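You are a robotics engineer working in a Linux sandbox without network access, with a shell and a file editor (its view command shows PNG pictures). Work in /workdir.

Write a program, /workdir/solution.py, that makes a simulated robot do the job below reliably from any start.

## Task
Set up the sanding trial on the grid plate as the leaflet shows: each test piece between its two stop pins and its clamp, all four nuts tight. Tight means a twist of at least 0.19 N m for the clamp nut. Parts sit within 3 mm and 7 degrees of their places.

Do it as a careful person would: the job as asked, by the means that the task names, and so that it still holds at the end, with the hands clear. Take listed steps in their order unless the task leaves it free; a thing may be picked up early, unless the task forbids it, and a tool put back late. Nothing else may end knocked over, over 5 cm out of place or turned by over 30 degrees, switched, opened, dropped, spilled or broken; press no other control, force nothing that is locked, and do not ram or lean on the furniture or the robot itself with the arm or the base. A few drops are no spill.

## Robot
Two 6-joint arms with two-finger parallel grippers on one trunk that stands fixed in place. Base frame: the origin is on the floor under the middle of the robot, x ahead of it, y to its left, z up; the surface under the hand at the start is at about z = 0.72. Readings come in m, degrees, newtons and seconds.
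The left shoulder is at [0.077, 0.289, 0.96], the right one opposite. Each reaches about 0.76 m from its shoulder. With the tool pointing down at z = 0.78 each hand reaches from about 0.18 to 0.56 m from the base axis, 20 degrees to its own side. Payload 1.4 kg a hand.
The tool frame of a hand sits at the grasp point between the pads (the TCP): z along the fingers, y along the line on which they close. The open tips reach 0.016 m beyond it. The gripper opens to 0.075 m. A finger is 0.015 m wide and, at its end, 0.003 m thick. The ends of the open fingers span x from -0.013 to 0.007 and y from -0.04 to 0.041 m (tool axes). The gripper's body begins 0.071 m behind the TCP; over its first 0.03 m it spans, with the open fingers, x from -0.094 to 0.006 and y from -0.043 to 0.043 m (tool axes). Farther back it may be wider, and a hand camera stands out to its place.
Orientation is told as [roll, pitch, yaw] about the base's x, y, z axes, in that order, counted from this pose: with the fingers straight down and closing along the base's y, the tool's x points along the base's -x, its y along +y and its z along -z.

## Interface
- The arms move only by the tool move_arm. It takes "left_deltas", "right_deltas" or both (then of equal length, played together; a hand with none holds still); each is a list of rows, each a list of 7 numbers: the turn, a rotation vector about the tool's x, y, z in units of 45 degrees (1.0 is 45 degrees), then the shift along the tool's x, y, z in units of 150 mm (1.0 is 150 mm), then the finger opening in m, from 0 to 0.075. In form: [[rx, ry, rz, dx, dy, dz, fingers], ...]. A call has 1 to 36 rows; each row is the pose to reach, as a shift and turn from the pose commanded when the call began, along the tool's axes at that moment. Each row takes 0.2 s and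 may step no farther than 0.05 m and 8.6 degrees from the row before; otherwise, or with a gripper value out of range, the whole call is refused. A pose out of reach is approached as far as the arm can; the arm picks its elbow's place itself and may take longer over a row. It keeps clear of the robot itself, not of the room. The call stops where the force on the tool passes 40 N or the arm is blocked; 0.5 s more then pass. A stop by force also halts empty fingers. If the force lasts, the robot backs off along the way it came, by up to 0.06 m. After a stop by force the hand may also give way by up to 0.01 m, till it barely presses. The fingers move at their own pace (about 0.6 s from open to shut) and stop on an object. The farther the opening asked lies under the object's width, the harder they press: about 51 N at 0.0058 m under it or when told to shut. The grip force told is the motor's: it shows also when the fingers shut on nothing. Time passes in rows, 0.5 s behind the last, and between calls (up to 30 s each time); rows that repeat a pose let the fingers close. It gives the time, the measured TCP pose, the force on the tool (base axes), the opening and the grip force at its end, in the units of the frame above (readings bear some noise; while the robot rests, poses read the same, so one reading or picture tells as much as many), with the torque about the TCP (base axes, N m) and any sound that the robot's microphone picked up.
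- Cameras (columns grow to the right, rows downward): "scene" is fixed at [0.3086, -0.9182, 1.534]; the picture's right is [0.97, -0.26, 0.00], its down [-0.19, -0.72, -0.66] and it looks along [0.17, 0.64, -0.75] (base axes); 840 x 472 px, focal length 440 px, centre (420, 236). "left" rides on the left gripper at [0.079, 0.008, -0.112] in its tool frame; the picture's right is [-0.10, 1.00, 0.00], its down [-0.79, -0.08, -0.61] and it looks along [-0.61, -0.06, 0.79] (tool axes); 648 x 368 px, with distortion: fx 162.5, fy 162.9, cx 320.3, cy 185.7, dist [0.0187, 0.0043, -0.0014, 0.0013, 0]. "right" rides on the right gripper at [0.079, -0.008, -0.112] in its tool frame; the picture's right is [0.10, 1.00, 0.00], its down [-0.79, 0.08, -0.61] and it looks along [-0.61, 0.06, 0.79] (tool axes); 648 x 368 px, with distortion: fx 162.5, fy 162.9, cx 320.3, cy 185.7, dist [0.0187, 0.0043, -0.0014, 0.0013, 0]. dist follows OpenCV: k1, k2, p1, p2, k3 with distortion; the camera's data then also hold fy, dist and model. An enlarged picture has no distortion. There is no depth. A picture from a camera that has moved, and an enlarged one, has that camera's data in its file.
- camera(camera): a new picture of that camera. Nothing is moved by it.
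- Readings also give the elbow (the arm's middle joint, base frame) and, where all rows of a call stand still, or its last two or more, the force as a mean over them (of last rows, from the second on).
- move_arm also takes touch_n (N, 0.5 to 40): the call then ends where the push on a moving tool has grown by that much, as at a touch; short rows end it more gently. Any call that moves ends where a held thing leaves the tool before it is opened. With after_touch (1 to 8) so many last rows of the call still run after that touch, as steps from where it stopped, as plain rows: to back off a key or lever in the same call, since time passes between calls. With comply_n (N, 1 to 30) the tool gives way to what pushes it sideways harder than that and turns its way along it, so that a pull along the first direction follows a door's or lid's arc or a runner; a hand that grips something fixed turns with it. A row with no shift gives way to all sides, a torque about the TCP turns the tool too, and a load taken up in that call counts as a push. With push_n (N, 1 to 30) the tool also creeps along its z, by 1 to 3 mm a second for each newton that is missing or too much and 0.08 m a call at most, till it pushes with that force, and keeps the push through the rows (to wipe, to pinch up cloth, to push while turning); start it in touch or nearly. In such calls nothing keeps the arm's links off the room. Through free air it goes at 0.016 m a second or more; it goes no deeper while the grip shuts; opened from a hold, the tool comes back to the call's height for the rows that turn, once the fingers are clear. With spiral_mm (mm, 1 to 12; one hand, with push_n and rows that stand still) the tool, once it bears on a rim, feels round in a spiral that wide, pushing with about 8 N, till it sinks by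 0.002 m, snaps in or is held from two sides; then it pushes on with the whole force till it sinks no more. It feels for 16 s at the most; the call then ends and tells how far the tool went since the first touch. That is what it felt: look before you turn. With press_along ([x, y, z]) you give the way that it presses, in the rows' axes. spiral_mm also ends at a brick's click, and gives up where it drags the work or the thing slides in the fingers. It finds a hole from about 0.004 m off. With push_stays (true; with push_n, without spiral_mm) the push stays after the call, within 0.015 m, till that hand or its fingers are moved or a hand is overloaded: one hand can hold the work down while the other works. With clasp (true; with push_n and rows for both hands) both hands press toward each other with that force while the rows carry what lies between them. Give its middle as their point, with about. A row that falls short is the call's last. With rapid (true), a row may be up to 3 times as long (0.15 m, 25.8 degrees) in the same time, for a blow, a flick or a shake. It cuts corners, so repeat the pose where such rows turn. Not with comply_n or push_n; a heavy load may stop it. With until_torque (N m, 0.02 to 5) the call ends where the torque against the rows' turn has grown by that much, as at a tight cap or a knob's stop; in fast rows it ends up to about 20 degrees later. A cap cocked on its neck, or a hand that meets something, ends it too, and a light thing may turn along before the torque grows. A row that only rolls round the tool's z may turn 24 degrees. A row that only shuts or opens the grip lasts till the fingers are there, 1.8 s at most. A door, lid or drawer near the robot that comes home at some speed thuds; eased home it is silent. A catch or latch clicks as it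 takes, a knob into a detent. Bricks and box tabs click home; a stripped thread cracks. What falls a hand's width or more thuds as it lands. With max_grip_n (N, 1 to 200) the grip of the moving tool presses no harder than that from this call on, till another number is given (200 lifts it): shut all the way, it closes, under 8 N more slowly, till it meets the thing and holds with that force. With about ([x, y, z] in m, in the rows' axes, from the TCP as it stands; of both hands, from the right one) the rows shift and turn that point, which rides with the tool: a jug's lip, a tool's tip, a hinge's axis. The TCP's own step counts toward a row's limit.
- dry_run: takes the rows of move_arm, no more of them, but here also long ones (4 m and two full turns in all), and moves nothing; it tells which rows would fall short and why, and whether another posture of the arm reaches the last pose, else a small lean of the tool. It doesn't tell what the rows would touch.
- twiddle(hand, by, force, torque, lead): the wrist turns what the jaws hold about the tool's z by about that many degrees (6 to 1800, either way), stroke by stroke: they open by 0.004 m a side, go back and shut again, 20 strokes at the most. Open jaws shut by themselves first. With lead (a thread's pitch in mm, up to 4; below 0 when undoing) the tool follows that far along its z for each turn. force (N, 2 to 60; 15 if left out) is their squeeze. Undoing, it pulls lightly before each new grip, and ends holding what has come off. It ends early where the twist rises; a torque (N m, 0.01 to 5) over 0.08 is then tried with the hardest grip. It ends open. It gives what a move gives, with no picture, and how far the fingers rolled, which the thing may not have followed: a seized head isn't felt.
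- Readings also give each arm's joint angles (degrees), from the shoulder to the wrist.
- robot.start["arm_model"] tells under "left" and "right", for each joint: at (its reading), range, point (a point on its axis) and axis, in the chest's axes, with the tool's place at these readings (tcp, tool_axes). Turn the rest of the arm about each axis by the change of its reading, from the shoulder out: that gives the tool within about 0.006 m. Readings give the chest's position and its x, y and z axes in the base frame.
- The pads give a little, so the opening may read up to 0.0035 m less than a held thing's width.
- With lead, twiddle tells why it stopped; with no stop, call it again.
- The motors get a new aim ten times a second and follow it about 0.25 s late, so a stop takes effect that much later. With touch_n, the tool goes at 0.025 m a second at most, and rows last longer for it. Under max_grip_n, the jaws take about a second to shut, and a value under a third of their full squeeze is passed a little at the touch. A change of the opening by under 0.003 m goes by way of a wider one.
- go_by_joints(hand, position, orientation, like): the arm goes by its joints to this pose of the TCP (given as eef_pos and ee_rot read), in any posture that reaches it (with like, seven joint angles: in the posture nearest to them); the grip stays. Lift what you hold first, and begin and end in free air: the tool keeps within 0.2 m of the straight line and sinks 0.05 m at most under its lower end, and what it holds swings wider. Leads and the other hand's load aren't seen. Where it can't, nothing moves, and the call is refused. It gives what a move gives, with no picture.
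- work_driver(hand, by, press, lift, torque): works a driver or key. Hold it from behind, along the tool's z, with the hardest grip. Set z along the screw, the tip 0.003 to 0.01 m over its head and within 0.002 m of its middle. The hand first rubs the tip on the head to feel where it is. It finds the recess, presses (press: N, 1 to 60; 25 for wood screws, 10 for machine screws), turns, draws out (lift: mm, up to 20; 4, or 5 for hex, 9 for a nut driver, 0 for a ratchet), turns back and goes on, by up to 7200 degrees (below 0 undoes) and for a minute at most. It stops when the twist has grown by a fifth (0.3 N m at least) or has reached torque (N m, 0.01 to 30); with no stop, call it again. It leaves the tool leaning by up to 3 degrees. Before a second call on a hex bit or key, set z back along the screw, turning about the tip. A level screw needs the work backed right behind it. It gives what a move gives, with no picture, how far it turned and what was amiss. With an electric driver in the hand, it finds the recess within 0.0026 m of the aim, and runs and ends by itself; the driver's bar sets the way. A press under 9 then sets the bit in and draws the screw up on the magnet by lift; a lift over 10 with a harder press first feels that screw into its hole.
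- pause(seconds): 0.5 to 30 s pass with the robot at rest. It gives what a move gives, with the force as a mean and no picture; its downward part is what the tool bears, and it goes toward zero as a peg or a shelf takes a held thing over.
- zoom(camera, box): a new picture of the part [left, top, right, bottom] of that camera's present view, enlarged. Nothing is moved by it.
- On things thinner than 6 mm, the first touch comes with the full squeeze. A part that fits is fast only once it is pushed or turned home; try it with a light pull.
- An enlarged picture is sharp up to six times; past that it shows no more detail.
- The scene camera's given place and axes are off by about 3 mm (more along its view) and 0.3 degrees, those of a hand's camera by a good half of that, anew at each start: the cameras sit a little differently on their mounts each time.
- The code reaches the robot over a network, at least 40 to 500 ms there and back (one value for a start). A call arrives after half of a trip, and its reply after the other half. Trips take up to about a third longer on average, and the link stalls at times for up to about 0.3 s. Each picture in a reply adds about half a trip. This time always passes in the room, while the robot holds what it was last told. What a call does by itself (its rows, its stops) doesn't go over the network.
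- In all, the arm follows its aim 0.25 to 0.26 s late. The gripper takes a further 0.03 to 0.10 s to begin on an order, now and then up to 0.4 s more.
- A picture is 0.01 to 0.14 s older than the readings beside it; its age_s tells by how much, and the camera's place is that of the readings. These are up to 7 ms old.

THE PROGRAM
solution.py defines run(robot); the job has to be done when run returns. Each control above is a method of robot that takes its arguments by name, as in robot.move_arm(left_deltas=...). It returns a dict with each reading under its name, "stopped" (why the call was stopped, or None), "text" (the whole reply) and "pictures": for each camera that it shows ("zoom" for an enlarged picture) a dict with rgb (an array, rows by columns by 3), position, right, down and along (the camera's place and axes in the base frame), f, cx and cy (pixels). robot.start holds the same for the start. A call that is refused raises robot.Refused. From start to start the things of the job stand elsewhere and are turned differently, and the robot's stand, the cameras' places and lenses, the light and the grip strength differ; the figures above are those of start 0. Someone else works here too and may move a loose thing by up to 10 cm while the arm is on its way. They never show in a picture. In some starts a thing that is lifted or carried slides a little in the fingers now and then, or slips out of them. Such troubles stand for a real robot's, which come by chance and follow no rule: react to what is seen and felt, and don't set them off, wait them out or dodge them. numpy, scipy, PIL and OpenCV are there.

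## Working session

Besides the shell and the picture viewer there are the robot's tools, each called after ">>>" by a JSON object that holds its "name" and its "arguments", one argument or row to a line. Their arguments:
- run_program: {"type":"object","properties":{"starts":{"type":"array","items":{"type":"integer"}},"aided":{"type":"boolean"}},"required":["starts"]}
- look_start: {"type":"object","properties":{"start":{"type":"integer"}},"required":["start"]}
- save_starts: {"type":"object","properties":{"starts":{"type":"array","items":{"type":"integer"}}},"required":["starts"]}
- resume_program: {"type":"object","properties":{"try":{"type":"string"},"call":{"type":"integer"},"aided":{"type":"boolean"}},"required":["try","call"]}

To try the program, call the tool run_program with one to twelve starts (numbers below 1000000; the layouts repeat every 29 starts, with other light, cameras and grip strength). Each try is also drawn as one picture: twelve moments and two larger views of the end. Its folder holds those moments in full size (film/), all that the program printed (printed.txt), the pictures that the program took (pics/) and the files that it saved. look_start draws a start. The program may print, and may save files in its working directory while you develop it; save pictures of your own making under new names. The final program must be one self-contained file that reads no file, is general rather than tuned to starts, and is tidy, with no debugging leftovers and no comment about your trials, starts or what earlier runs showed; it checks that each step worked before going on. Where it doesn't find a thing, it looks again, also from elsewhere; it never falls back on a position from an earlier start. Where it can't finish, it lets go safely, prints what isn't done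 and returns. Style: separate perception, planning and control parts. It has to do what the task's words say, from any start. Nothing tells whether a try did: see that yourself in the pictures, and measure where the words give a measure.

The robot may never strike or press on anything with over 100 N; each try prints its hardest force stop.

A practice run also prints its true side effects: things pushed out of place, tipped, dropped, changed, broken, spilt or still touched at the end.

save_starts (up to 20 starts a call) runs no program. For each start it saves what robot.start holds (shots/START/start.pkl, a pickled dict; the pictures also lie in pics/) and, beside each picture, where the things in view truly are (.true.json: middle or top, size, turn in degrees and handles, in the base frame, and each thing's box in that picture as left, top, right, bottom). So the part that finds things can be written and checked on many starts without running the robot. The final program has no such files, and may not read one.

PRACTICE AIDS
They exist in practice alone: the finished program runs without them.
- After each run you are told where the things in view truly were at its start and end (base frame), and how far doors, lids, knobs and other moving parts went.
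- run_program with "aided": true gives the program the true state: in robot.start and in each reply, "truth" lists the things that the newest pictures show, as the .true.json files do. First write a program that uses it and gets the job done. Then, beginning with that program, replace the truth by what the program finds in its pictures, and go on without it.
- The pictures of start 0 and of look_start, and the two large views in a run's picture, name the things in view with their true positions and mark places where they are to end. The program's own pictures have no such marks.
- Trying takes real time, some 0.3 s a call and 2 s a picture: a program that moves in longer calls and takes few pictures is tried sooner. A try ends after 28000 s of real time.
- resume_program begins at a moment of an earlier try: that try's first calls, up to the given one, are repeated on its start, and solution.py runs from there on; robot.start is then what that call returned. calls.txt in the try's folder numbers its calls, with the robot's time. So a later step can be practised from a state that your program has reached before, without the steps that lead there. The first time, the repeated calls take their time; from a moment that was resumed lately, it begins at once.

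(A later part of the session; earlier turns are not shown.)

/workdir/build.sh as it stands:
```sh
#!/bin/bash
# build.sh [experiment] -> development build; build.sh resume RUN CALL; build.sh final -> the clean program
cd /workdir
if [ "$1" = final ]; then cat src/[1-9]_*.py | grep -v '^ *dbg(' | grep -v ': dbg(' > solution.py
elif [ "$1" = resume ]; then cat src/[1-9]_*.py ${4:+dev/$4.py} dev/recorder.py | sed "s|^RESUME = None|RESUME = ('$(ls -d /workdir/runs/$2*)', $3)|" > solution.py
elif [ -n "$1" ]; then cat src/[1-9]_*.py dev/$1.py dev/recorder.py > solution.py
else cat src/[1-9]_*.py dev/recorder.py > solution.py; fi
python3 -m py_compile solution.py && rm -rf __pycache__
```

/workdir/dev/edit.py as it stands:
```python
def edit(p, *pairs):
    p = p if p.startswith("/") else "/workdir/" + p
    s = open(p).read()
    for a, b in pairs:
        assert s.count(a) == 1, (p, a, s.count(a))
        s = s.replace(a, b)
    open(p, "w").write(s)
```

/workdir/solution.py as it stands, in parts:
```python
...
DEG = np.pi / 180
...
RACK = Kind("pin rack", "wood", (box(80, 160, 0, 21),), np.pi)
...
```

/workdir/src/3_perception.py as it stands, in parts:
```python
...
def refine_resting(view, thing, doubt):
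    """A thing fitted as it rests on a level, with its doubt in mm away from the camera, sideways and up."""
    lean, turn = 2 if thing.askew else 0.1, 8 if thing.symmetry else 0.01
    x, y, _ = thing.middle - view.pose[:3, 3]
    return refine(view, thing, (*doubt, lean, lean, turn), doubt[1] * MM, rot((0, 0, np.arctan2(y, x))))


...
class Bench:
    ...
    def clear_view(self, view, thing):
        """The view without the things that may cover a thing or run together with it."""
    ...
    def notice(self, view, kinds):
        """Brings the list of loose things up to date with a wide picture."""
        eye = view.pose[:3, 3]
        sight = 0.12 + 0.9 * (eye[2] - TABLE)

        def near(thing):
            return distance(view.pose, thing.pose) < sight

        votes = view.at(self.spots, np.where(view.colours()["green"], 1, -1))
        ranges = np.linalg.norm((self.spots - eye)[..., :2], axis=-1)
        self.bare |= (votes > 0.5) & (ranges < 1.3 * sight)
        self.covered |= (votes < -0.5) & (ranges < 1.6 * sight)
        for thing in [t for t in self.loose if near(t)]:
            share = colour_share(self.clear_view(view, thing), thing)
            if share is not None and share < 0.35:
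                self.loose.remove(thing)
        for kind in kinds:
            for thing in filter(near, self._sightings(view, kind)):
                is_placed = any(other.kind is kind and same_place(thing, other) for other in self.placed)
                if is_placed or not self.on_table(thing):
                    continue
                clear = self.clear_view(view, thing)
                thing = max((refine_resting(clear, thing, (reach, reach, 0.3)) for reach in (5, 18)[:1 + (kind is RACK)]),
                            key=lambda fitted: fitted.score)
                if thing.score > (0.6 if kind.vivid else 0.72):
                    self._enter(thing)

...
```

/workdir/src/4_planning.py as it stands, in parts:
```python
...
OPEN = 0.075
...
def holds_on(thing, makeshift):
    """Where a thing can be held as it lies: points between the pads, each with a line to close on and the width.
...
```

```bash
cd /workdir; cat src/4_planning.py
```

```text
# ======================================================================================
# Planning
# ======================================================================================

JOINTS = [0, 1, 3, 4, 5, 6]
TRUNK = np.array([0.156, 0.434, 0.841])     # how far the robot's body reaches ahead, aside and up
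POST = 0.052                                # the radius of the post that carries an arm


class Chain:
    """An arm's kinematics as its joints read, in the base frame."""

    def __init__(self, model, chest):
        self.at = np.array(model["at"])[JOINTS] * DEG
        self.limits = np.array(model["range"])[JOINTS] * DEG
        self.limits[2] = 21 * DEG, 160 * DEG
        self.points = apply(chest, np.array(model["point"])[JOINTS])
        self.axes = np.array(model["axis"])[JOINTS] @ chest[:3, :3].T
        self.axes /= np.linalg.norm(self.axes, axis=1)[:, None]
        self.hinges = np.zeros((6, 4, 4))
        self.hinges[:, :3, :3] = np.cross(np.eye(3), self.axes[:, None])
        self.hinges[:, :3, 3] = np.cross(self.points, self.axes)
        self.tool = chest @ frame(model["tcp"], Rotation.from_matrix(np.array(model["tool_axes"]).T).as_matrix())
        self.shoulder = self.points[0]
        wrist = self.points[5] + self.axes[5] * ((self.points[4] - self.points[5]) @ self.axes[5])
        self.wrist = np.r_[apply(inv(self.tool), wrist), 1]
        self.lengths = np.linalg.norm(np.diff(np.r_[self.points[1:4], [wrist]], axis=0), axis=1)
        self.posture = self._posture(self.tool)
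        self.signs = np.sign(np.diag([self._posture(self.forward(self.at + turn)[0]) - self.posture
                                      for turn in np.eye(6) * DEG]))

    def forward(self, angles):
        """The tool's pose, and a point on each joint's axis with its direction, for one posture or many."""
        pose, points, axes = np.eye(4), [], []
        turns = np.moveaxis(angles - self.at, -1, 0)[..., None, None]
        for point, axis, hinge, turn in zip(self.points, self.axes, self.hinges, turns):
            pose = pose @ (np.eye(4) + np.sin(turn) * hinge + (1 - np.cos(turn)) * (hinge @ hinge))
            points.append(pose[..., :3, :3] @ point + pose[..., :3, 3])
            axes.append(pose[..., :3, :3] @ axis)
        return pose @ self.tool, np.array(points), np.array(axes)

    def _posture(self, tools):
        upper, fore, hand = self.lengths
        x, y, z = np.moveaxis((tools @ self.wrist)[..., :3] - self.shoulder, -1, 0)
        bearing = np.arctan2(y, x)
        outward, across = (np.stack([np.cos(a), np.sin(a), 0 * a], -1) for a in (bearing, bearing + np.pi / 2))
        fingers = tools[..., :3, 2]
        pitch = np.arctan2((fingers * outward).sum(-1), -fingers[..., 2])
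        out = np.hypot(x, y) - np.linalg.norm((self.points[1] - self.shoulder)[:2]) - hand * np.sin(pitch)
        up = z - (self.points[1] - self.shoulder)[2] + hand * np.cos(pitch)
        stretch = (out ** 2 + up ** 2 - upper ** 2 - fore ** 2) / (2 * upper * fore)
        elbow = np.arccos(np.clip(stretch, -1, np.cos(8 * DEG)))
        lift = np.arctan2(out, up) - np.arctan2(fore * np.sin(elbow), upper + fore * np.cos(elbow))
        swing = np.arccos(np.clip((fingers * across).sum(-1), -1, 1))
        roll = np.arctan2((tools[..., :3, 0] * across).sum(-1), (tools[..., :3, 1] * across).sum(-1))
        return np.stack([bearing, lift, elbow, -pitch - lift - elbow, swing, roll], -1)

    def solve(self, tools):
        """The joint angles, elbow up, for one tool pose or many."""
        return self.at + self.signs * (self._posture(tools) - self.posture)

    def torques(self, angles, load):
        """What each joint bears of the arm's weight and of a load in the hand."""
        pose, points, axes = self.forward(angles)
        masses = np.array([1.4, 1.0, 0.45, 0.4, 0.7, load])
        centres = np.r_[(points[1:3] + points[2:4]) / 2, points[4:6], apply(pose, [(-0.03, 0, -0.1), (0, 0, 0.01)])]
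        moments = np.cross(centres - points[:, None], (0, 0, -9.81)) * np.triu(np.tile(masses, (6, 1)), -1)[..., None]
        return (moments.sum(1) * axes).sum(1)

    def room(self, tools):
        """Roughly how far the hand and its camera stay from the robot's body and from the arm's own post."""
        balls = np.array([(80, 0, -108, 31), (48, 0, -132, 54), (-36, 0, -64, 77), (-87, 0, -50, 51)]) * MM
        centres = balls[:, :3] @ tools[..., :3, :3].swapaxes(-1, -2) + tools[..., None, :3, 3]
        body = np.linalg.norm(np.maximum(np.abs(centres) - TRUNK, 0), axis=-1)
        post = np.linalg.norm((centres - self.shoulder)[..., :2], axis=-1) - POST
        return (np.minimum(body, post) - balls[:, 3]).min(-1)

    def margin(self, angles):
        """How far the joints stay from their limits; below zero where a pose is out of reach."""
        return np.minimum(angles - self.limits[:, 0], self.limits[:, 1] - angles).min(-1)


class Calibration:
    """A Kalman filter for where a hand truly is, in the plate's frame, when its joints read so.

    The state holds the plate's place in the base frame, the tilt of the robot's stand, the
    tool's offset on the wrist and, for each joint, a zero error, its sag under the arm's
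    weight, its play and what is left over at the present posture.
    """
    PLATE, TILT, TOOL, ZERO, SAG, PLAY, REST = np.split(np.arange(36), [4, 6, 12, 18, 24, 30])
    REST_SPREAD = np.array([0.07, 0.05, 0.04, 0.1, 0.08, 0.07]) * DEG

    def __init__(self, chain, angles, plate=np.eye(4), wrist=(0, 0)):
        self.chain, self.angles, self.sides, self.load = chain, angles, np.zeros(6), 0.0
        self.state = np.zeros(36)
        self.state[self.ZERO[3:5]] = wrist
        self.state[self.PLATE] = *plate[:3, 3], yaw_of(plate)
        self.state[self.SAG] = np.array([0, 0.05, 0.05, 0.3, 0.3, 0]) * DEG
        self.state[self.PLAY] = np.array([-0.14, 0, 0, 0, 0, 0]) * DEG
        self.spread = np.diag(np.r_[
            0.03, 0.03, 0.003, 5 * DEG, [0.8 * DEG] * 2, [1.5 * MM] * 3, [0.7 * DEG] * 3,
            np.array([1, 1, 1.5, 3, 3, 3]) * DEG,
            np.array([0.01, 0.1, 0.2, 0.5, 0.8, 0.01]) * DEG, np.array([0.05, 0.01, 0.01, 0.2, 0.1, 0.05]) * DEG,
            self.REST_SPREAD] ** 2)

    @property
    def plate(self):
        return nudge(np.r_[0, 0, 0, -self.state[self.TILT], 0], self.chain.shoulder) @ level(*self.state[self.PLATE])

    def _sides_at(self, angles):
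        return np.clip(self.sides + (angles - self.angles) / (0.15 * DEG), -1, 1)

    def _kept_at(self, angles):
        turns = np.abs(angles - self.angles)
        return np.exp(-turns / (3 * DEG) - turns.max() / (30 * DEG) - 0.05)

    def _model(self, angles):
        """The motion from the read pose to the true one, and its slopes at the tool."""
        pose, points, axes = self.chain.forward(angles)
        torques = self.chain.torques(angles, self.load)
        sides = self._sides_at(angles)
        sides[1:5] = np.tanh(torques[1:5] / 0.15)
        kept = np.ones(6) if angles is self.angles else self._kept_at(angles)
        gains = np.c_[np.eye(6), np.diag(torques), np.diag(sides), np.diag(kept)]
        motion = base = inv(self.plate)
        for j, error in enumerate(gains @ self.state[self.ZERO[0]:]):
            points[j], axis = apply(motion, points[j]), motion[:3, :3] @ axes[j]
            motion, axes[j] = nudge(np.r_[0, 0, 0, axis * error], points[j]) @ motion, axis
        tool = motion @ pose @ nudge(self.state[self.TOOL], np.zeros(3))
        tip = tool[:3, 3]
        by_base = twist_map(base @ frame(self.chain.shoulder), tip)
        slopes = np.c_[-by_base[:, :3], -twist_map(np.eye(4), tip)[:, 5], by_base[:, 3:5], twist_map(tool, tip),
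                       np.c_[np.cross(axes, tip - points), axes].T @ gains]
        return tool @ inv(pose), slopes

    def follow(self, angles):
        """Takes note that the joints have moved."""
        keep = np.r_[np.ones(self.REST[0]), self._kept_at(angles)]
        self.sides, self.angles = self._sides_at(angles), angles
        self.state *= keep
        self.spread = self.spread * np.outer(keep, keep)
        self.spread[self.REST, self.REST] += self.REST_SPREAD ** 2 * (1 - keep[self.REST] ** 2)

    def true_pose(self, read):
        return self._model(self.angles)[0] @ read

    def doubt(self):
        """The spread of the true pose, as a twist about the tool."""
        slopes = self._model(self.angles)[1]
        return slopes @ self.spread @ slopes.T

    def reading_for(self, goal):
        """The pose that is read with the tool nearest to the goal, its joint angles, and how far it stays off."""
        angles = self.angles
        for _ in range(3):
            wanted = inv(self._model(angles)[0]) @ goal
            angles = np.clip(self.chain.solve(wanted), *self.chain.limits.T)
        read = self.chain.forward(angles)[0]
        return read, angles, np.linalg.norm((read - wanted)[:3, 3])

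    def rough_angles(self, goals):
        return self.chain.solve(self.plate @ goals) - self.state[self.ZERO]

    @property
    def to_base(self):
        """The plate's pose in the base frame, moved so that the readings are right amid the arm's range."""
        usual = frame(self.chain.shoulder + (0.35, 0, -0.15), tool_axes(0, 0))
        true = self.plate @ self._model(self.chain.solve(usual))[0] @ usual
        return shifted(self.plate, *(usual - true)[:3, 3])

    def room(self, goals):
        """The hand's room from the robot's body: the true one, or the one that the robot reckons with."""
        reckoned = self.chain.room(self.chain.forward(self.rough_angles(goals))[0]) + 6 * MM
        return np.minimum(self.chain.room(self.to_base @ goals), reckoned)

    def learn(self, read, seen, spread):
        """Takes in that the tool is at seen, within spread, with the present estimate already counted in."""
        slopes, before = self._model(self.angles)[1], self.doubt()
        gain = self.spread @ slopes.T @ np.linalg.inv(before)
        for _ in range(3):
            pose = self.true_pose(read)
            self.state += gain @ twist_between(pose, seen, pose[:3, 3])
        self.spread = self.spread - gain @ (before - spread) @ gain.T
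        self.spread = (self.spread + self.spread.T) / 2


class Drive:
    """Keeps track of the pose that an arm's motors aim at, which leads the arm by its friction and its load."""
    FRICTION = np.array([0.15, 0.04, 0.06, 0.22, 0.21, 0.18]) * DEG
    FRICTION_PER_TORQUE = np.array([0, 0.04, 0.025, 0, 0, 0]) * DEG
    STIFFNESS = np.array([80, 80, 80, 10, 10, 10])
    SMALLEST_TURN = np.array([0.08, 0.1, 0.25, 0.25, 0.2, 0.2]) * DEG

    def __init__(self, chain, read):
        self.chain, self.aim, self.sides = chain, read, np.zeros(6)

    def lead(self, angles, load):
        torques = self.chain.torques(angles, load)
        sag = (torques - self.chain.torques(angles, 0.0)) / self.STIFFNESS
        return self.sides * (self.FRICTION + self.FRICTION_PER_TORQUE * np.abs(torques)) - sag

    def aims(self, angles, poses, load):
        """The aims that take the arm from these joint angles through the read poses."""
        aims = []
        for pose in poses:
            before, angles = angles, self.chain.solve(pose)
            self.sides = np.clip(self.sides + (angles - before) / self.SMALLEST_TURN, -1, 1)
            aims.append(self.chain.forward(angles + self.lead(angles, load))[0])
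        return aims

    def revise(self, angles, load, trust):
        """Corrects the aim, by a share, from where the arm has come to rest in free air."""
        known = self.chain.solve(self.aim)
        self.aim = self.chain.forward(known + trust * (angles + self.lead(angles, load) - known))[0]


OPEN = 0.075
TRAVEL = 40 * MM                    # fingertips and loads clear everything at this height over the plate
PAD = np.array([0, 0, 11.5 * MM])   # the spot between the pads that takes hold, in the tool's frame
BODY_CORNERS = np.array([(-94, -50, -71), (-94, 50, -71), (6, -60, -71), (6, 60, -71), (103, 0, -122)]) * MM


@dataclass(eq=False)
class Grasp:
    tool: np.ndarray        # the tool's pose in the thing's frame
    width: float
    opening: float
    sway: float = 4 * DEG   # how far the hand may lean about its fingertips and still has to clear everything


@dataclass(eq=False)
class Leg:
    """One arm takes a thing with one grasp to a place: its final one, or one to change the grasp."""
    arm: object
    thing: Thing
    grasp: Grasp
    place: np.ndarray
    final: bool


def holds_on(thing, makeshift):
    """Where a thing can be held as it lies: points between the pads, each with a line to close on and the width.

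    Makeshift holds only serve to take it to where it can be had better.
    """
    if not makeshift:
        return [(apply(thing.pose, np.array(point) * MM), thing.pose[:3, :3] @ line, width * MM)
                for point, line, width in thing.kind.holds]
    holds = []
    for axis in sorted(thing.pose[:3, :3].T, key=lambda axis: abs(axis[2]))[:2]:
        along = np.r_[axis[:2], 0] / np.hypot(*axis[:2])
        across = np.cross((0, 0, 1), along)
        span = (thing.corners - thing.middle) @ across
        centre = thing.middle + across * (span.max() + span.min()) / 2
        length = np.ptp(thing.corners @ axis)
        shifts = [(0, 0), (-0.2, 0), (0.2, 0)] + [(-0.36, 0.28), (0.36, 0.28)] * (thing.upright and not thing.seated)
        holds += [(centre + axis * share * length + (0, 0, rise * thing.kind.size[2]), across, np.ptp(span))
                  for share, rise in shifts]
    return [hold for hold in holds if hold[2] < OPEN - 6 * MM]


def grasps_for(thing, slack, makeshift):
    """The ways to take a thing from above as it lies, with the fingers so much wider than it."""
    floor = thing.corners[:, 2].min()
    tilts = np.r_[-40:30:10 if thing.kind.symmetry or thing.upright else 5, 30:51:5, [52, 54] * makeshift]
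    grasps = []
    for point, across, width in holds_on(thing, makeshift):
        for side in (1, -1) if abs(across[2]) < 0.3 else ():
            for tilt in tilts * DEG:
                axes = tool_axes(np.arctan2(-side * across[0], side * across[1]), tilt)
                tool = frame(point - axes @ PAD, axes)
                tool[2, 3] += max(0, floor + 2 * MM - lowest(tool))
                grasps.append(Grasp(inv(thing.pose) @ tool, width, min(OPEN, width + slack), (2 if makeshift else 4) * DEG))
    return grasps


def lowest(tools, load=np.zeros((0, 3))):
    """The height of the lowest point of the fingertips and of a load, given in the tool's frame."""
    points = np.r_[np.array([(-6, 0, 16), (6, 0, 16)]) * MM, load]
    return (tools[..., 2, :3] @ points.T).min(-1) + tools[..., 2, 3]


def hand_points(width, opening):
    """Points on the fingers, both shut on a width and open, the gripper's body and the camera, in the tool's frame."""
    points = []
    for z in (15.5, 8, 0, -6, -13, -18, -24, -30, -38, -46, -55):
        front, thickness = (np.interp(z, FINGER[:, 0], FINGER[:, k]) for k in (1, 2))
        for side in (-1, 1):
            points += [(x, side * (opening / 2 / MM + thickness), z) for x in np.linspace(front, 6, 3 if z >= 0 else 4)]
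            points += [(x, side * width / 2 / MM, z) for x in (front, 6)]
    half_body = max(43, opening / 2 / MM + 25)
    points += [(x, y, -71) for x in np.linspace(-94, 6, 6) for y in np.linspace(-1, 1, 6) * half_body]
    points += [(x, y, z) for x, z in ((69, -120), (89, -104), (103, -122)) for y in (-21, 0, 21)]
    return np.array(points) * MM


def clearance(tools, grasp, things):
    """The room around the hand at each of the tool poses; room above a thing counts threefold."""
    hand = hand_points(grasp.width, grasp.opening)
    points = hand @ tools[:, :3, :3].transpose(0, 2, 1) + tools[:, None, :3, 3]
    gaps = 3 * (points[..., 2] - TABLE)
    for thing in things:
        axes = rot((0, 0, yaw_of(thing.pose)))
        corners = thing.corners @ axes
        low, high = corners.min(0), corners.max(0)
        apart = np.abs(points - thing.middle)[..., :2].max(-1)
        close = (points[..., 2] < high[2] + 0.01) & (apart < thing.kind.size.max() + 0.02)
        local = points[close] @ axes
        beside = np.linalg.norm(np.maximum(np.maximum(low - local, local - high), 0)[:, :2], axis=1)
        gaps[close] = np.minimum(gaps[close], np.maximum(beside, 3 * (local[:, 2] - high[2])))
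    return (gaps - grasp.sway * (16 * MM - hand[:, 2])).min(1)


def has_room(pose, grasp, things, overlap):
    return clearance((pose @ grasp.tool)[None], grasp, things)[0] >= -overlap


def efforts(arm, bench, thing, poses, grasps, most_tilt=60 * DEG):
    """How awkward each grasp is for an arm with the thing at each pose; infinite where it cannot be done."""
    tools = np.array(poses)[:, None] @ np.array([grasp.tool for grasp in grasps])
    raised = tools.copy()
    raised[..., 2, 3] += TRAVEL - np.array([Thing(thing.kind, pose).corners[:, 2].min() for pose in poses])[:, None]
    angles = arm.calibration.rough_angles(tools)
    margin = np.minimum(arm.chain.margin(angles), arm.chain.margin(arm.calibration.rough_angles(raised))) / DEG
    cost = np.where(margin > 4, (np.maximum(18 - margin, 0) / 10) ** 2, np.inf)
    cost += (np.maximum(52 * DEG - angles[..., 2], 0) / (10 * DEG)) ** 2
    cost += 0.3 * (angles[..., 5] / (90 * DEG)) ** 2 + 0.3 * ((angles[..., 4] - 90 * DEG) / (30 * DEG)) ** 2
    room = arm.calibration.room(tools) / MM
    cost += (np.maximum(25 - room, 0) / 15) ** 2 + (np.maximum(8 - room, 0) / 3) ** 2
    eyes = (arm.calibration.to_base @ tools @ arm.mount)[..., :2, 3]
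    cost += 6 * (np.abs(eyes) < TRUNK[:2] + 12 * MM).all(-1)
    cost += [(np.linalg.norm((apply(grasp.tool, PAD) - thing.kind.middle)[:2]) / (25 * MM)) ** 2 for grasp in grasps]
    tilts = np.arccos(np.clip(-tools[..., 2, 2], -1, 1))
    cost += np.where(tilts < most_tilt, 2 * (tilts / most_tilt) ** 2, np.inf)
    corners = BODY_CORNERS @ tools[..., :3, :3].swapaxes(-1, -2) + tools[..., None, :3, 3]
    leaflet = bench.leaflet_height(corners)
    cost += np.clip((leaflet + 0.03 - corners[..., 2]) * (leaflet > TABLE) / 0.015, 0, 6).max(-1)
    for width, sample in {grasp.width: grasp for grasp in grasps}.items():
        chosen = np.isfinite(cost) & [grasp.width == width for grasp in grasps]
        room = clearance(tools[chosen], sample, bench.around(thing)) / MM
        cost[chosen] += np.where(room > 1, (np.maximum(6 - room, 0) / 3) ** 2, np.inf)
    return cost


def pose_to_leave(thing):
    """How to set a held thing on a level: flat or as it is; if it needs righting, so that it drops flat."""
    lean = lean_of(thing.pose)
    kept = min(lean, 40 * DEG) if thing.needs_righting else lean * (not thing.upright)
    hinge = np.cross(thing.pose[:3, 2], (0, 0, 1))
    return thing.kind.resting(rot(hinge * (lean - kept) / max(np.sin(lean), 1e-9)) @ thing.pose[:3, :3])


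def free_places(bench, thing, goal, rest):
    """Poses like rest on bare table, between where a thing is and where it goes, to put it down for a while."""
    radius = np.linalg.norm(thing.kind.size[:2]) / 2 + (32 if thing.kind is PIN else 12) * MM
    free = bench.bare | (np.linalg.norm((bench.spots - thing.middle)[..., :2], axis=-1) < radius + 0.02)
    room = (cv2.distanceTransform(free.astype(np.uint8), cv2.DIST_L2, 5) - 0.5) * CELL
    outlines = [cv2.convexHull(other.corners[:, :2].astype(np.float32)) for other in bench.around(thing)]
    spots = [(x, y) for x, y, _ in bench.spots[::2, ::2][room[::2, ::2] > radius]
             if all(cv2.pointPolygonTest(outline, (x, y), True) < -radius for outline in outlines)]
    spots.sort(key=lambda spot: np.linalg.norm(spot - thing.middle[:2]) + np.linalg.norm(spot - goal[:2, 3]))
    return [level(x, y, TABLE, yaw * DEG) @ rest for x, y in spots[:24:2] + spots[24:200:8]
            for yaw in range(0, 360, 30)]


def plan_legs(arms, bench, thing, goal, slack, makeshift, tried):
    """The first legs of the ways to bring a thing to its goal: the easiest first, and those like a tried one later."""
    makeshift = makeshift or thing.needs_righting
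    kind, grasps = thing.kind, grasps_for(thing, slack, makeshift)
    goals = [goal @ level(0, 0, 0, yaw) for yaw in np.arange(0, 2 * np.pi - 1e-6, kind.symmetry or 15 * DEG)]

    def costs_at(places, grasps, most_tilt=60 * DEG):
        return np.array([efforts(arm, bench, thing, places, grasps, most_tilt) for arm in arms])

    def fitting(grasps):
        return costs_at(goals, grasps, (25 if kind in (NUT, CLAMP) else 60) * DEG)

    def likeness(grasp, other):
        return np.exp(-np.sum((twist_between(other.tool, grasp.tool, np.zeros(3))[3:] / (15 * DEG)) ** 2))

    def ranked(costs, places, finals):
        for index in np.argsort(costs, axis=None)[:150]:
            a, p, g = np.unravel_index(index, costs.shape)
            if np.isfinite(costs[a, p, g]):
                dbg(quiet=("      leg", arms[a].side, "final" if p < finals else pp(places[p]), "cost", round(costs[a, p, g], 1), "tilts", [round(np.arctan2(-T[2, 0], -T[2, 2]) / DEG) for T in (thing.pose @ grasps[g].tool, places[p] @ grasps[g].tool)], "yaws", round(yaw_of(thing.pose @ grasps[g].tool) / DEG), round(yaw_of(places[p] @ grasps[g].tool) / DEG), "width", round(grasps[g].width / MM), round(grasps[g].opening / MM)))
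                yield Leg(arms[a], thing, grasps[g], places[p], p < finals)

    if not grasps:
        return
    take = costs_at([thing.pose], grasps) + [[[1.2 * sum(likeness(grasp, leg.grasp) for leg in tried if leg.arm is arm)
                                               for grasp in grasps]] for arm in arms]
    usable = np.isfinite(take).any((0, 1))
    grasps, take = [grasp for grasp, kept in zip(grasps, usable) if kept], take[..., usable]
    if not grasps:
        return
    direct = take + fitting(grasps) + np.where(makeshift, np.inf, 0)
    easy = direct < (np.inf if thing.seated else 4)
    yield from ranked(np.where(easy, direct, np.inf), goals, len(goals))
    costs, places = [np.where(easy, np.inf, direct)], list(goals)
    rests = kind.rests[:1] + [rest for rest in kind.rests[1:] if lean_of(rest) < lean_of(thing.pose) + 20 * DEG]
    for rest in [pose_to_leave(thing)] if makeshift else rests:
        spots = free_places(bench, thing, goal, rest)
        next_grasps = grasps_for(Thing(kind, rest, askew=thing.needs_righting), slack, thing.needs_righting)
        fit = fitting(next_grasps).min(1, keepdims=True)
        usable = np.isfinite(fit).any((0, 1))
        onward = np.full(len(spots), 15 + lean_of(rest) / (10 * DEG))
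        if usable.any():
            again = costs_at(spots, [grasp for grasp, kept in zip(next_grasps, usable) if kept])
            onward = np.minimum(onward, (again + fit[..., usable]).min((0, 2)))
        way = np.array([distance(spot, thing.pose) + distance(spot, goal) for spot in spots])
        detour = way - distance(thing.pose, goal)
        costs.append(take + costs_at(spots, grasps) + (onward + 3 + 5 * detour)[:, None])
        places += spots
    yield from ranked(np.concatenate(costs, 1), places, len(goals))


def nut_hold(tilt):
    """The tool's pose on a nut that is to be turned."""
    return frame(tool_axes(0, tilt) @ -PAD + (0, 0, 10.5 * MM), tool_axes(0, tilt))


def turning_range(arm, place, tool):
    """The widest run of a nut's turns, clockwise, that an arm can follow with the tool so placed on it."""
    turns = yaw_of(arm.facing(place[:3, 3], 0, 0)) - yaw_of(place @ tool) + np.arange(140, -141, -5) * DEG
    easy = arm.is_easy(np.array([place @ level(0, 0, 0, turn) @ tool for turn in turns]))
    runs = np.split(np.arange(len(turns)), np.flatnonzero(np.diff(easy)) + 1)
    longest = max(runs, key=lambda run: easy[run].sum())
    return turns[longest[easy[longest]]]


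def ways_to_turn(arms, place):
    """Each arm with each hold on a nut, the ones with long strokes and upright fingers first."""
    def merit(arm, tilt):
        return len(turning_range(arm, place, nut_hold(tilt))) + 8 * (not arm.parked) - abs(tilt) / (2 * DEG)

    ways = [(arm, tilt * DEG) for arm in arms for tilt in (0, -10, -20, 10, 20)]
    return [(arm, nut_hold(tilt)) for arm, tilt in sorted(ways, key=lambda way: -merit(*way))]
```

```bash
cd /workdir; python3 - <<'EOF'
import sys; sys.path.insert(0,'dev')
from edit import edit
edit('src/3_perception.py', ("""                clear = self.clear_view(view, thing)
                thing = max((refine_resting(clear, thing, (reach, reach, 0.3)) for reach in (5, 18)[:1 + (kind is RACK)]),
                            key=lambda fitted: fitted.score)
""", """                clear, reaches = self.clear_view(view, thing), (5, 18) if kind is RACK else (5,)
                thing = max((refine_resting(clear, thing, (reach, reach, 0.3)) for reach in reaches),
                            key=lambda fitted: fitted.score)
"""))
edit('src/4_planning.py', ("""    grasps = []
    for point, across, width in holds_on(thing, makeshift):
""", """    grasps, sway = [], (2 if makeshift else 4) * DEG
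    for point, across, width in holds_on(thing, makeshift):
"""), ("min(OPEN, width + slack), (2 if makeshift else 4) * DEG))", "min(OPEN, width + slack), sway))"))
EOF
./build.sh final; awk 'length>120 {print FILENAME": "FNR": "length}' solution.py; grep -n "dbg\|DEBUG\|_tb\|pp(\|tw(\|open(" solution.py; wc -l solution.py; cp solution.py dev/solution_047.py
```

```text
2209 solution.py
```

```bash
cd /workdir; ./build.sh
```

```text
(no output)
```

>>> {"name": "run_program", "arguments": {
  "starts": [85,42,50,60,48]
}}

```text
start 85: the program ran to its end; ended at 468 s after 286 calls; force stops 0; side effects: none; picture: runs/047_start85/film.png
truly, at the start (base frame, m): beech test piece middle [0.385, 0.006, 0.734], turned 77.0 degrees; stop pin middle [0.678, -0.5, 0.743], turned -93.0 degrees; stop pin middle [0.676, -0.54, 0.743], turned -93.0 degrees; side clamp middle [0.304, -0.47, 0.725], turned -88.0 degrees; primed test piece middle [0.332, 0.117, 0.734], turned -71.0 degrees; stop pin middle [0.674, -0.579, 0.743], turned -93.0 degrees; stop pin middle [0.672, -0.619, 0.743], turned -93.0 degrees; side clamp middle [0.333, -0.582, 0.725], turned -107.0 degrees; brass test piece middle [0.69, 0.003, 0.734], turned 106.0 degrees; stop pin middle [0.718, -0.502, 0.743], turned -93.0 degrees; stop pin middle [0.716, -0.542, 0.743], turned -93.0 degrees; side clamp middle [0.455, -0.52, 0.725], turned -94.0 degrees; lacquered test piece middle [0.442, 0.141, 0.734], turned -99.0 degrees; stop pin middle [0.714, -0.582, 0.743], turned -93.0 degrees; stop pin middle [0.712, -0.622, 0.743], turned -93.0 degrees; side clamp middle [0.424, -0.585, 0.725], turned -90.0 degrees
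truly, at the end (base frame, m): beech test piece middle [0.385, 0.006, 0.734], turned 77.0 degrees; stop pin middle [0.53, -0.186, 0.738], turned -46.0 degrees; stop pin middle [0.562, -0.09, 0.738], turned -46.0 degrees; side clamp middle [0.304, -0.47, 0.725], turned -88.0 degrees; primed test piece middle [0.332, 0.117, 0.734], turned -71.0 degrees; stop pin middle [0.53, -0.218, 0.738], turned -45.0 degrees; stop pin middle [0.466, -0.314, 0.738], turned -59.0 degrees; side clamp middle [0.333, -0.582, 0.725], turned -107.0 degrees; brass test piece middle [0.69, 0.003, 0.734], turned 106.0 degrees; stop pin middle [0.562, -0.122, 0.738], turned -60.0 degrees; stop pin middle [0.466, -0.282, 0.738], turned -78.0 degrees; side clamp middle [0.455, -0.52, 0.725], turned -94.0 degrees; lacquered test piece middle [0.442, 0.141, 0.734], turned -99.0 degrees; stop pin middle [0.498, -0.378, 0.738], turned -77.0 degrees; stop pin middle [0.705, -0.614, 0.743], turned -84.0 degrees; side clamp middle [0.424, -0.585, 0.725], turned -90.0 degrees
Stopped: can't multiply sequence by non-int of type 'numpy.bool'
Not done: stop pin at D
Not done: beech test piece at A
Not done: primed test piece at B
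Not done: brass test piece at C
Not done: lacquered test piece at D
Not done: clamp at A
Not done: clamp at B
Not done: clamp at C
Not done: clamp at D
Not done: nut at A
Not done: nut at B
Not done: nut at C
Not done: nut at D

start 42: the program ran to its end; ended at 2238 s after 1294 calls; force stops 0; side effects: none; picture: runs/047_start42/film.png
truly, at the start (base frame, m): beech test piece middle [0.274, 0.11, 0.734], turned -68.0 degrees; stop pin middle [0.457, -0.422, 0.743], turned -117.0 degrees; stop pin middle [0.439, -0.458, 0.743], turned -117.0 degrees; side clamp middle [0.19, -0.423, 0.725], turned -106.0 degrees; primed test piece middle [0.304, 0.258, 0.734], turned -92.0 degrees; stop pin middle [0.422, -0.493, 0.743], turned -117.0 degrees; stop pin middle [0.404, -0.529, 0.743], turned -117.0 degrees; side clamp middle [0.183, -0.527, 0.725], turned -94.0 degrees; brass test piece middle [0.484, 0.03, 0.734], turned -65.0 degrees; stop pin middle [0.493, -0.44, 0.743], turned -117.0 degrees; stop pin middle [0.475, -0.476, 0.743], turned -117.0 degrees; side clamp middle [0.324, -0.392, 0.725], turned -85.0 degrees; lacquered test piece middle [0.498, 0.199, 0.734], turned 160.0 degrees; stop pin middle [0.457, -0.511, 0.743], turned -117.0 degrees; stop pin middle [0.439, -0.547, 0.743], turned -117.0 degrees; side clamp middle [0.26, -0.499, 0.725], turned -76.0 degrees
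truly, at the end (base frame, m): beech test piece middle [0.34, -0.006, 0.75], turned -90.0 degrees; primed test piece middle [0.324, -0.101, 0.75], turned -90.0 degrees; stop pin middle [0.38, -0.086, 0.738], turned -61.0 degrees; side clamp middle [0.248, -0.199, 0.741], turned -90.0 degrees; brass test piece middle [0.291, -0.196, 0.75], turned -90.0 degrees; stop pin middle [0.316, -0.182, 0.738], turned -75.0 degrees; stop pin middle [0.316, -0.214, 0.738], turned -90.0 degrees; side clamp middle [0.247, -0.102, 0.741], turned -91.0 degrees; lacquered test piece middle [0.307, -0.294, 0.75], turned 90.0 degrees; stop pin middle [0.348, -0.278, 0.738], turned -90.0 degrees; stop pin middle [0.348, -0.31, 0.738], turned -75.0 degrees; side clamp middle [0.248, -0.294, 0.741], turned -91.0 degrees; clamp nut middle [0.238, -0.294, 0.754], turned 71.0 degrees; pin block middle [0.449, -0.485, 0.73], turned -117.0 degrees
The nut at A is tightened to 0.35 N m
The nut at B is tightened to 0.34 N m
The nut at C is tightened to 0.48 N m
The nut at D is tightened to 0.42 N m

start 50: the program ran to its end; ended at 2111 s after 1265 calls; force stops 0; side effects: none; picture: runs/047_start50/film.png
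truly, at the start (base frame, m): beech test piece middle [0.387, 0.138, 0.734], turned -85.0 degrees; stop pin middle [0.61, -0.368, 0.743], turned -75.0 degrees; stop pin middle [0.62, -0.407, 0.743], turned -75.0 degrees; side clamp middle [0.312, -0.379, 0.725], turned -81.0 degrees; primed test piece middle [0.395, 0.265, 0.734], turned -3.0 degrees; stop pin middle [0.63, -0.446, 0.743], turned -75.0 degrees; stop pin middle [0.64, -0.484, 0.743], turned -75.0 degrees; side clamp middle [0.327, -0.445, 0.725], turned -86.0 degrees; brass test piece middle [0.699, 0.109, 0.734], turned -94.0 degrees; stop pin middle [0.648, -0.358, 0.743], turned -75.0 degrees; stop pin middle [0.658, -0.397, 0.743], turned -75.0 degrees; side clamp middle [0.438, -0.326, 0.725], turned -92.0 degrees; lacquered test piece middle [0.569, 0.136, 0.734], turned -94.0 degrees; stop pin middle [0.668, -0.435, 0.743], turned -75.0 degrees; stop pin middle [0.678, -0.474, 0.743], turned -75.0 degrees; side clamp middle [0.411, -0.427, 0.725], turned -78.0 degrees
truly, at the end (base frame, m): beech test piece middle [0.49, 0.045, 0.75], turned -90.0 degrees; stop pin middle [0.562, 0.028, 0.738], turned -29.0 degrees; side clamp middle [0.398, 0.044, 0.741], turned -91.0 degrees; primed test piece middle [0.474, -0.052, 0.75], turned 90.0 degrees; stop pin middle [0.466, -0.164, 0.738], turned -45.0 degrees; side clamp middle [0.397, -0.052, 0.741], turned -90.0 degrees; brass test piece middle [0.441, -0.149, 0.75], turned -90.0 degrees; stop pin middle [0.466, -0.132, 0.738], turned -45.0 degrees; side clamp middle [0.398, -0.148, 0.741], turned -92.0 degrees; lacquered test piece middle [0.458, -0.244, 0.75], turned 90.0 degrees; stop pin middle [0.498, -0.229, 0.738], turned -45.0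 degrees; stop pin middle [0.498, -0.261, 0.738], turned -60.0 degrees; side clamp middle [0.397, -0.245, 0.741], turned -90.0 degrees; clamp nut middle [0.388, 0.044, 0.754], turned 101.0 degrees; clamp nut middle [0.388, -0.148, 0.754], turned 10.0 degrees; clamp nut middle [0.388, -0.052, 0.754], turned 58.0 degrees
The nut at A is tightened to 0.35 N m
The nut at B is tightened to 0.36 N m
The nut at C is tightened to 0.41 N m
The nut at D is tightened to 0.43 N m

start 60: the program ran to its end; ended at 1899 s after 1095 calls; force stops 0; side effects: none; picture: runs/047_start60/film.png
truly, at the start (base frame, m): beech test piece middle [0.343, 0.046, 0.734], turned -92.0 degrees; stop pin middle [0.604, -0.483, 0.743], turned -80.0 degrees; stop pin middle [0.61, -0.522, 0.743], turned -80.0 degrees; side clamp middle [0.296, -0.439, 0.725], turned -88.0 degrees; primed test piece middle [0.345, 0.147, 0.734], turned -88.0 degrees; stop pin middle [0.617, -0.562, 0.743], turned -80.0 degrees; stop pin middle [0.624, -0.601, 0.743], turned -80.0 degrees; side clamp middle [0.335, -0.507, 0.725], turned -107.0 degrees; brass test piece middle [0.584, 0.075, 0.734], turned 30.0 degrees; stop pin middle [0.643, -0.476, 0.743], turned -80.0 degrees; stop pin middle [0.65, -0.515, 0.743], turned -80.0 degrees; side clamp middle [0.456, -0.431, 0.725], turned -95.0 degrees; lacquered test piece middle [0.456, 0.168, 0.734], turned -89.0 degrees; stop pin middle [0.656, -0.555, 0.743], turned -80.0 degrees; stop pin middle [0.663, -0.594, 0.743], turned -80.0 degrees; side clamp middle [0.504, -0.547, 0.725], turned -89.0 degrees
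truly, at the end (base frame, m): beech test piece middle [0.49, -0.055, 0.75], turned -90.0 degrees; stop pin middle [0.562, -0.04, 0.738], turned -30.0 degrees; stop pin middle [0.562, -0.072, 0.738], turned -45.0 degrees; side clamp middle [0.398, -0.056, 0.741], turned -91.0 degrees; primed test piece middle [0.474, -0.152, 0.75], turned -90.0 degrees; stop pin middle [0.53, -0.168, 0.738], turned -45.0 degrees; stop pin middle [0.466, -0.264, 0.738], turned -45.0 degrees; side clamp middle [0.398, -0.153, 0.741], turned -92.0 degrees; brass test piece middle [0.442, -0.249, 0.75], turned 90.0 degrees; stop pin middle [0.53, -0.136, 0.738], turned -45.0 degrees; stop pin middle [0.466, -0.232, 0.738], turned -45.0 degrees; side clamp middle [0.397, -0.248, 0.741], turned -91.0 degrees; lacquered test piece middle [0.458, -0.345, 0.75], turned -90.0 degrees; stop pin middle [0.498, -0.328, 0.738], turned -60.0 degrees; stop pin middle [0.498, -0.36, 0.738], turned -59.0 degrees; side clamp middle [0.398, -0.345, 0.741], turned -92.0 degrees
The nut at A is tightened to 0.37 N m
The nut at B is tightened to 0.35 N m
The nut at C is tightened to 0.34 N m
The nut at D is tightened to 0.36 N m

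start 48: the program ran to its end; ended at 1677 s after 1126 calls; force stops 0; side effects: none; picture: runs/047_start48/film.png
truly, at the start (base frame, m): beech test piece middle [0.279, 0.016, 0.734], turned -60.0 degrees; stop pin middle [0.541, -0.516, 0.743], turned -121.0 degrees; stop pin middle [0.521, -0.551, 0.743], turned -121.0 degrees; side clamp middle [0.228, -0.475, 0.725], turned -82.0 degrees; primed test piece middle [0.279, 0.154, 0.734], turned 108.0 degrees; stop pin middle [0.501, -0.585, 0.743], turned -121.0 degrees; stop pin middle [0.481, -0.62, 0.743], turned -121.0 degrees; side clamp middle [0.216, -0.537, 0.725], turned -86.0 degrees; brass test piece middle [0.42, 0.028, 0.734], turned -59.0 degrees; stop pin middle [0.576, -0.537, 0.743], turned -121.0 degrees; stop pin middle [0.556, -0.571, 0.743], turned -121.0 degrees; side clamp middle [0.378, -0.515, 0.725], turned 150.0 degrees; lacquered test piece middle [0.524, 0.074, 0.734], turned -123.0 degrees; stop pin middle [0.535, -0.606, 0.743], turned -121.0 degrees; stop pin middle [0.515, -0.64, 0.743], turned -121.0 degrees; side clamp middle [0.294, -0.582, 0.725], turned -119.0 degrees
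truly, at the end (base frame, m): beech test piece middle [0.39, -0.106, 0.75], turned -90.0 degrees; stop pin middle [0.462, -0.09, 0.738], turned -60.0 degrees; stop pin middle [0.462, -0.122, 0.738], turned 15.0 degrees; side clamp middle [0.297, -0.106, 0.741], turned -91.0 degrees; primed test piece middle [0.374, -0.202, 0.75], turned -90.0 degrees; stop pin middle [0.43, -0.186, 0.738], turned 30.0 degrees; stop pin middle [0.43, -0.218, 0.738], turned -75.0 degrees; side clamp middle [0.298, -0.202, 0.741], turned -91.0 degrees; brass test piece middle [0.34, -0.298, 0.75], turned -91.0 degrees; stop pin middle [0.366, -0.282, 0.738], turned -90.0 degrees; stop pin middle [0.366, -0.314, 0.738], turned -90.0 degrees; side clamp middle [0.297, -0.299, 0.741], turned -92.0 degrees; lacquered test piece middle [0.358, -0.394, 0.75], turned 90.0 degrees; stop pin middle [0.398, -0.379, 0.738], turned -105.0 degrees; stop pin middle [0.398, -0.411, 0.738], turned -105.0 degrees; side clamp middle [0.297, -0.395, 0.741], turned -91.0 degrees
The nut at A is tightened to 0.37 N m
The nut at B is tightened to 0.38 N m
The nut at C is tightened to 0.38 N m
The nut at D is tightened to 0.39 N m
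```

```bash
cd /workdir; for s in 85 42 50 60 48; do echo "== $s"; grep -n "!!\|>>" runs/047_start$s/dbg.txt | grep -v "torque grew" | cut -c1-160 | head -30; done; grep -n -A22 "Traceback" runs/047_start85/dbg.txt | cut -c1-170; grep -n '\] \* \|) \* (' src/*.py | grep -v dbg | grep '\] \* ' | cut -c1-170
```

```text
== 85
629:#275 427s !! the stop pin lies where no hand can take it
== 42
== 50
808:#395 540s !! the primed test piece does not sit well
986:#493 682s         >> move_arm ['stopped in row 15 (left hand): the held thing left the tool; the commanded pose is now the measured one']
987:#494 683s !! the lacquered test piece slipped out of the fingers
1136:#578 808s !! the clamp slipped out of the fingers
== 60
== 48
674:#285 459s Traceback (most recent call last):
675-  File "solution.py", line 2229, in run
676-    part()
677-    ~~~~^^
678-  File "solution.py", line 2220, in do
679-    self.attempt(step)
680-    ~~~~~~~~~~~~^^^^^^
681-  File "solution.py", line 2260, in _attempt2
682-    return _attempt(self, step, *a)
683-  File "solution.py", line 2185, in attempt
684-    return self.carry_out(step)
685-           ~~~~~~~~~~~~~~^^^^^^
686-  File "solution.py", line 2138, in carry_out
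687-    arm, place = self.fetch(step.kind, step.place)
688-                 ~~~~~~~~~~^^^^^^^^^^^^^^^^^^^^^^^
689-  File "solution.py", line 1909, in fetch
690-    leg = self.choose_leg(things, goal)
691-  File "solution.py", line 1886, in choose_leg
692-    for leg in (leg for makeshift in (False, True) for slack in (14 * MM, 7 * MM) for thing in things
693-               ^^^^^^^^^^^^^^^^^^^^^^^^^^^^^^^^^^^^^^^^^^^^^^^^^^^^^^^^^^^^^^^^^^^^^^^^^^^^^^^^^^^^^^
694-                for leg in plan_legs(self.arms, self.bench, thing, goal, slack, makeshift, self.tried)):
695-                ^^^^^^^^^^^^^^^^^^^^^^^^^^^^^^^^^^^^^^^^^^^^^^^^^^^^^^^^^^^^^^^^^^^^^^^^^^^^^^^^^^^^^^^
696-  File "solution.py", line 1887, in <genexpr>
src/1_geometry.py:110:    return prism(np.c_[np.cos(turns), np.sin(turns)] * diameter / 2, bottom, top)
src/3_perception.py:155:    line = start[:, None] + steps[:, None] * normals[:, None]
src/3_perception.py:156:    along = normals[:, None, ::-1] * (1, -1)
src/3_perception.py:167:    return Marks(points[good], (start + offset[:, None] * normals)[good], normals[good],
src/3_perception.py:188:        outward = tangent[:, ::-1] * (1, -1) / (np.linalg.norm(tangent, axis=1)[:, None] + 1e-12)
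src/3_perception.py:255:    normals = tangent[:, ::-1] * (-1, 1) / (np.linalg.norm(tangent, axis=1)[:, None] + 1e-12)
src/3_perception.py:282:            return gaps + x[6] * marks.is_edge
src/3_perception.py:340:    x, y = np.meshgrid(*[np.arange(-42, 43) * step] * 2, indexing="ij")
src/3_perception.py:460:    outlines = [thing.solids] + [thing.solids[:1]] * (thing.kind is PIN and not thing.seated)
src/3_perception.py:473:    return refine(view, thing, (*doubt, lean, lean, turn), doubt[1] * MM, rot((0, 0, np.arctan2(y, x))))
src/3_perception.py:504:            outward = gap * runs[..., ::-1] * (1, -1) / lengths[..., None]
src/4_planning.py:14:        self.at = np.array(model["at"])[JOINTS] * DEG
src/4_planning.py:15:        self.limits = np.array(model["range"])[JOINTS] * DEG
src/4_planning.py:25:        wrist = self.points[5] + self.axes[5] * ((self.points[4] - self.points[5]) @ self.axes[5])
src/4_planning.py:55:        roll = np.arctan2((tools[..., :3, 0] * across).sum(-1), (tools[..., :3, 1] * across).sum(-1))
src/4_planning.py:101:            0.03, 0.03, 0.003, 5 * DEG, [0.8 * DEG] * 2, [1.5 * MM] * 3, [0.7 * DEG] * 3,
src/4_planning.py:256:        shifts = [(0, 0), (-0.2, 0), (0.2, 0)] + [(-0.36, 0.28), (0.36, 0.28)] * (thing.upright and not thing.seated)
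src/4_planning.py:265:    tilts = np.r_[-40:30:10 if thing.kind.symmetry or thing.upright else 5, 30:51:5, [52, 54] * makeshift]
src/5_control.py:215:        self._send([self.drive.aim] * 2)
src/5_control.py:227:            self._send(self.drive.aims(self.angles, [rest] * 2, 0.0))
src/5_control.py:266:        prior = np.diag([3 * MM] * 3 + [0.2 * DEG] * 3) ** 2
src/5_control.py:290:        things = bench.studs + bench.placed + bench.loose + [self.held] * bool(self.held)
src/6_job.py:69:            self.bench.notice(view.without([arm.held] * bool(arm.held)), kinds)
src/6_job.py:322:            aside -= short * MM * (place @ arm.hold)[:2, 2] * (arm.held.kind is PIN)
src/6_job.py:347:        ledge = CLAMP.size[2] * any(other.kind is CLAMP and abs((other.pose - place)[1, 3]) < PITCH
src/6_job.py:360:            if np.linalg.norm(miss[:2] * (0.5, 1)) < 1.2 * MM + 0.15 * MM * attempt and miss[2] > -5 * MM:
```

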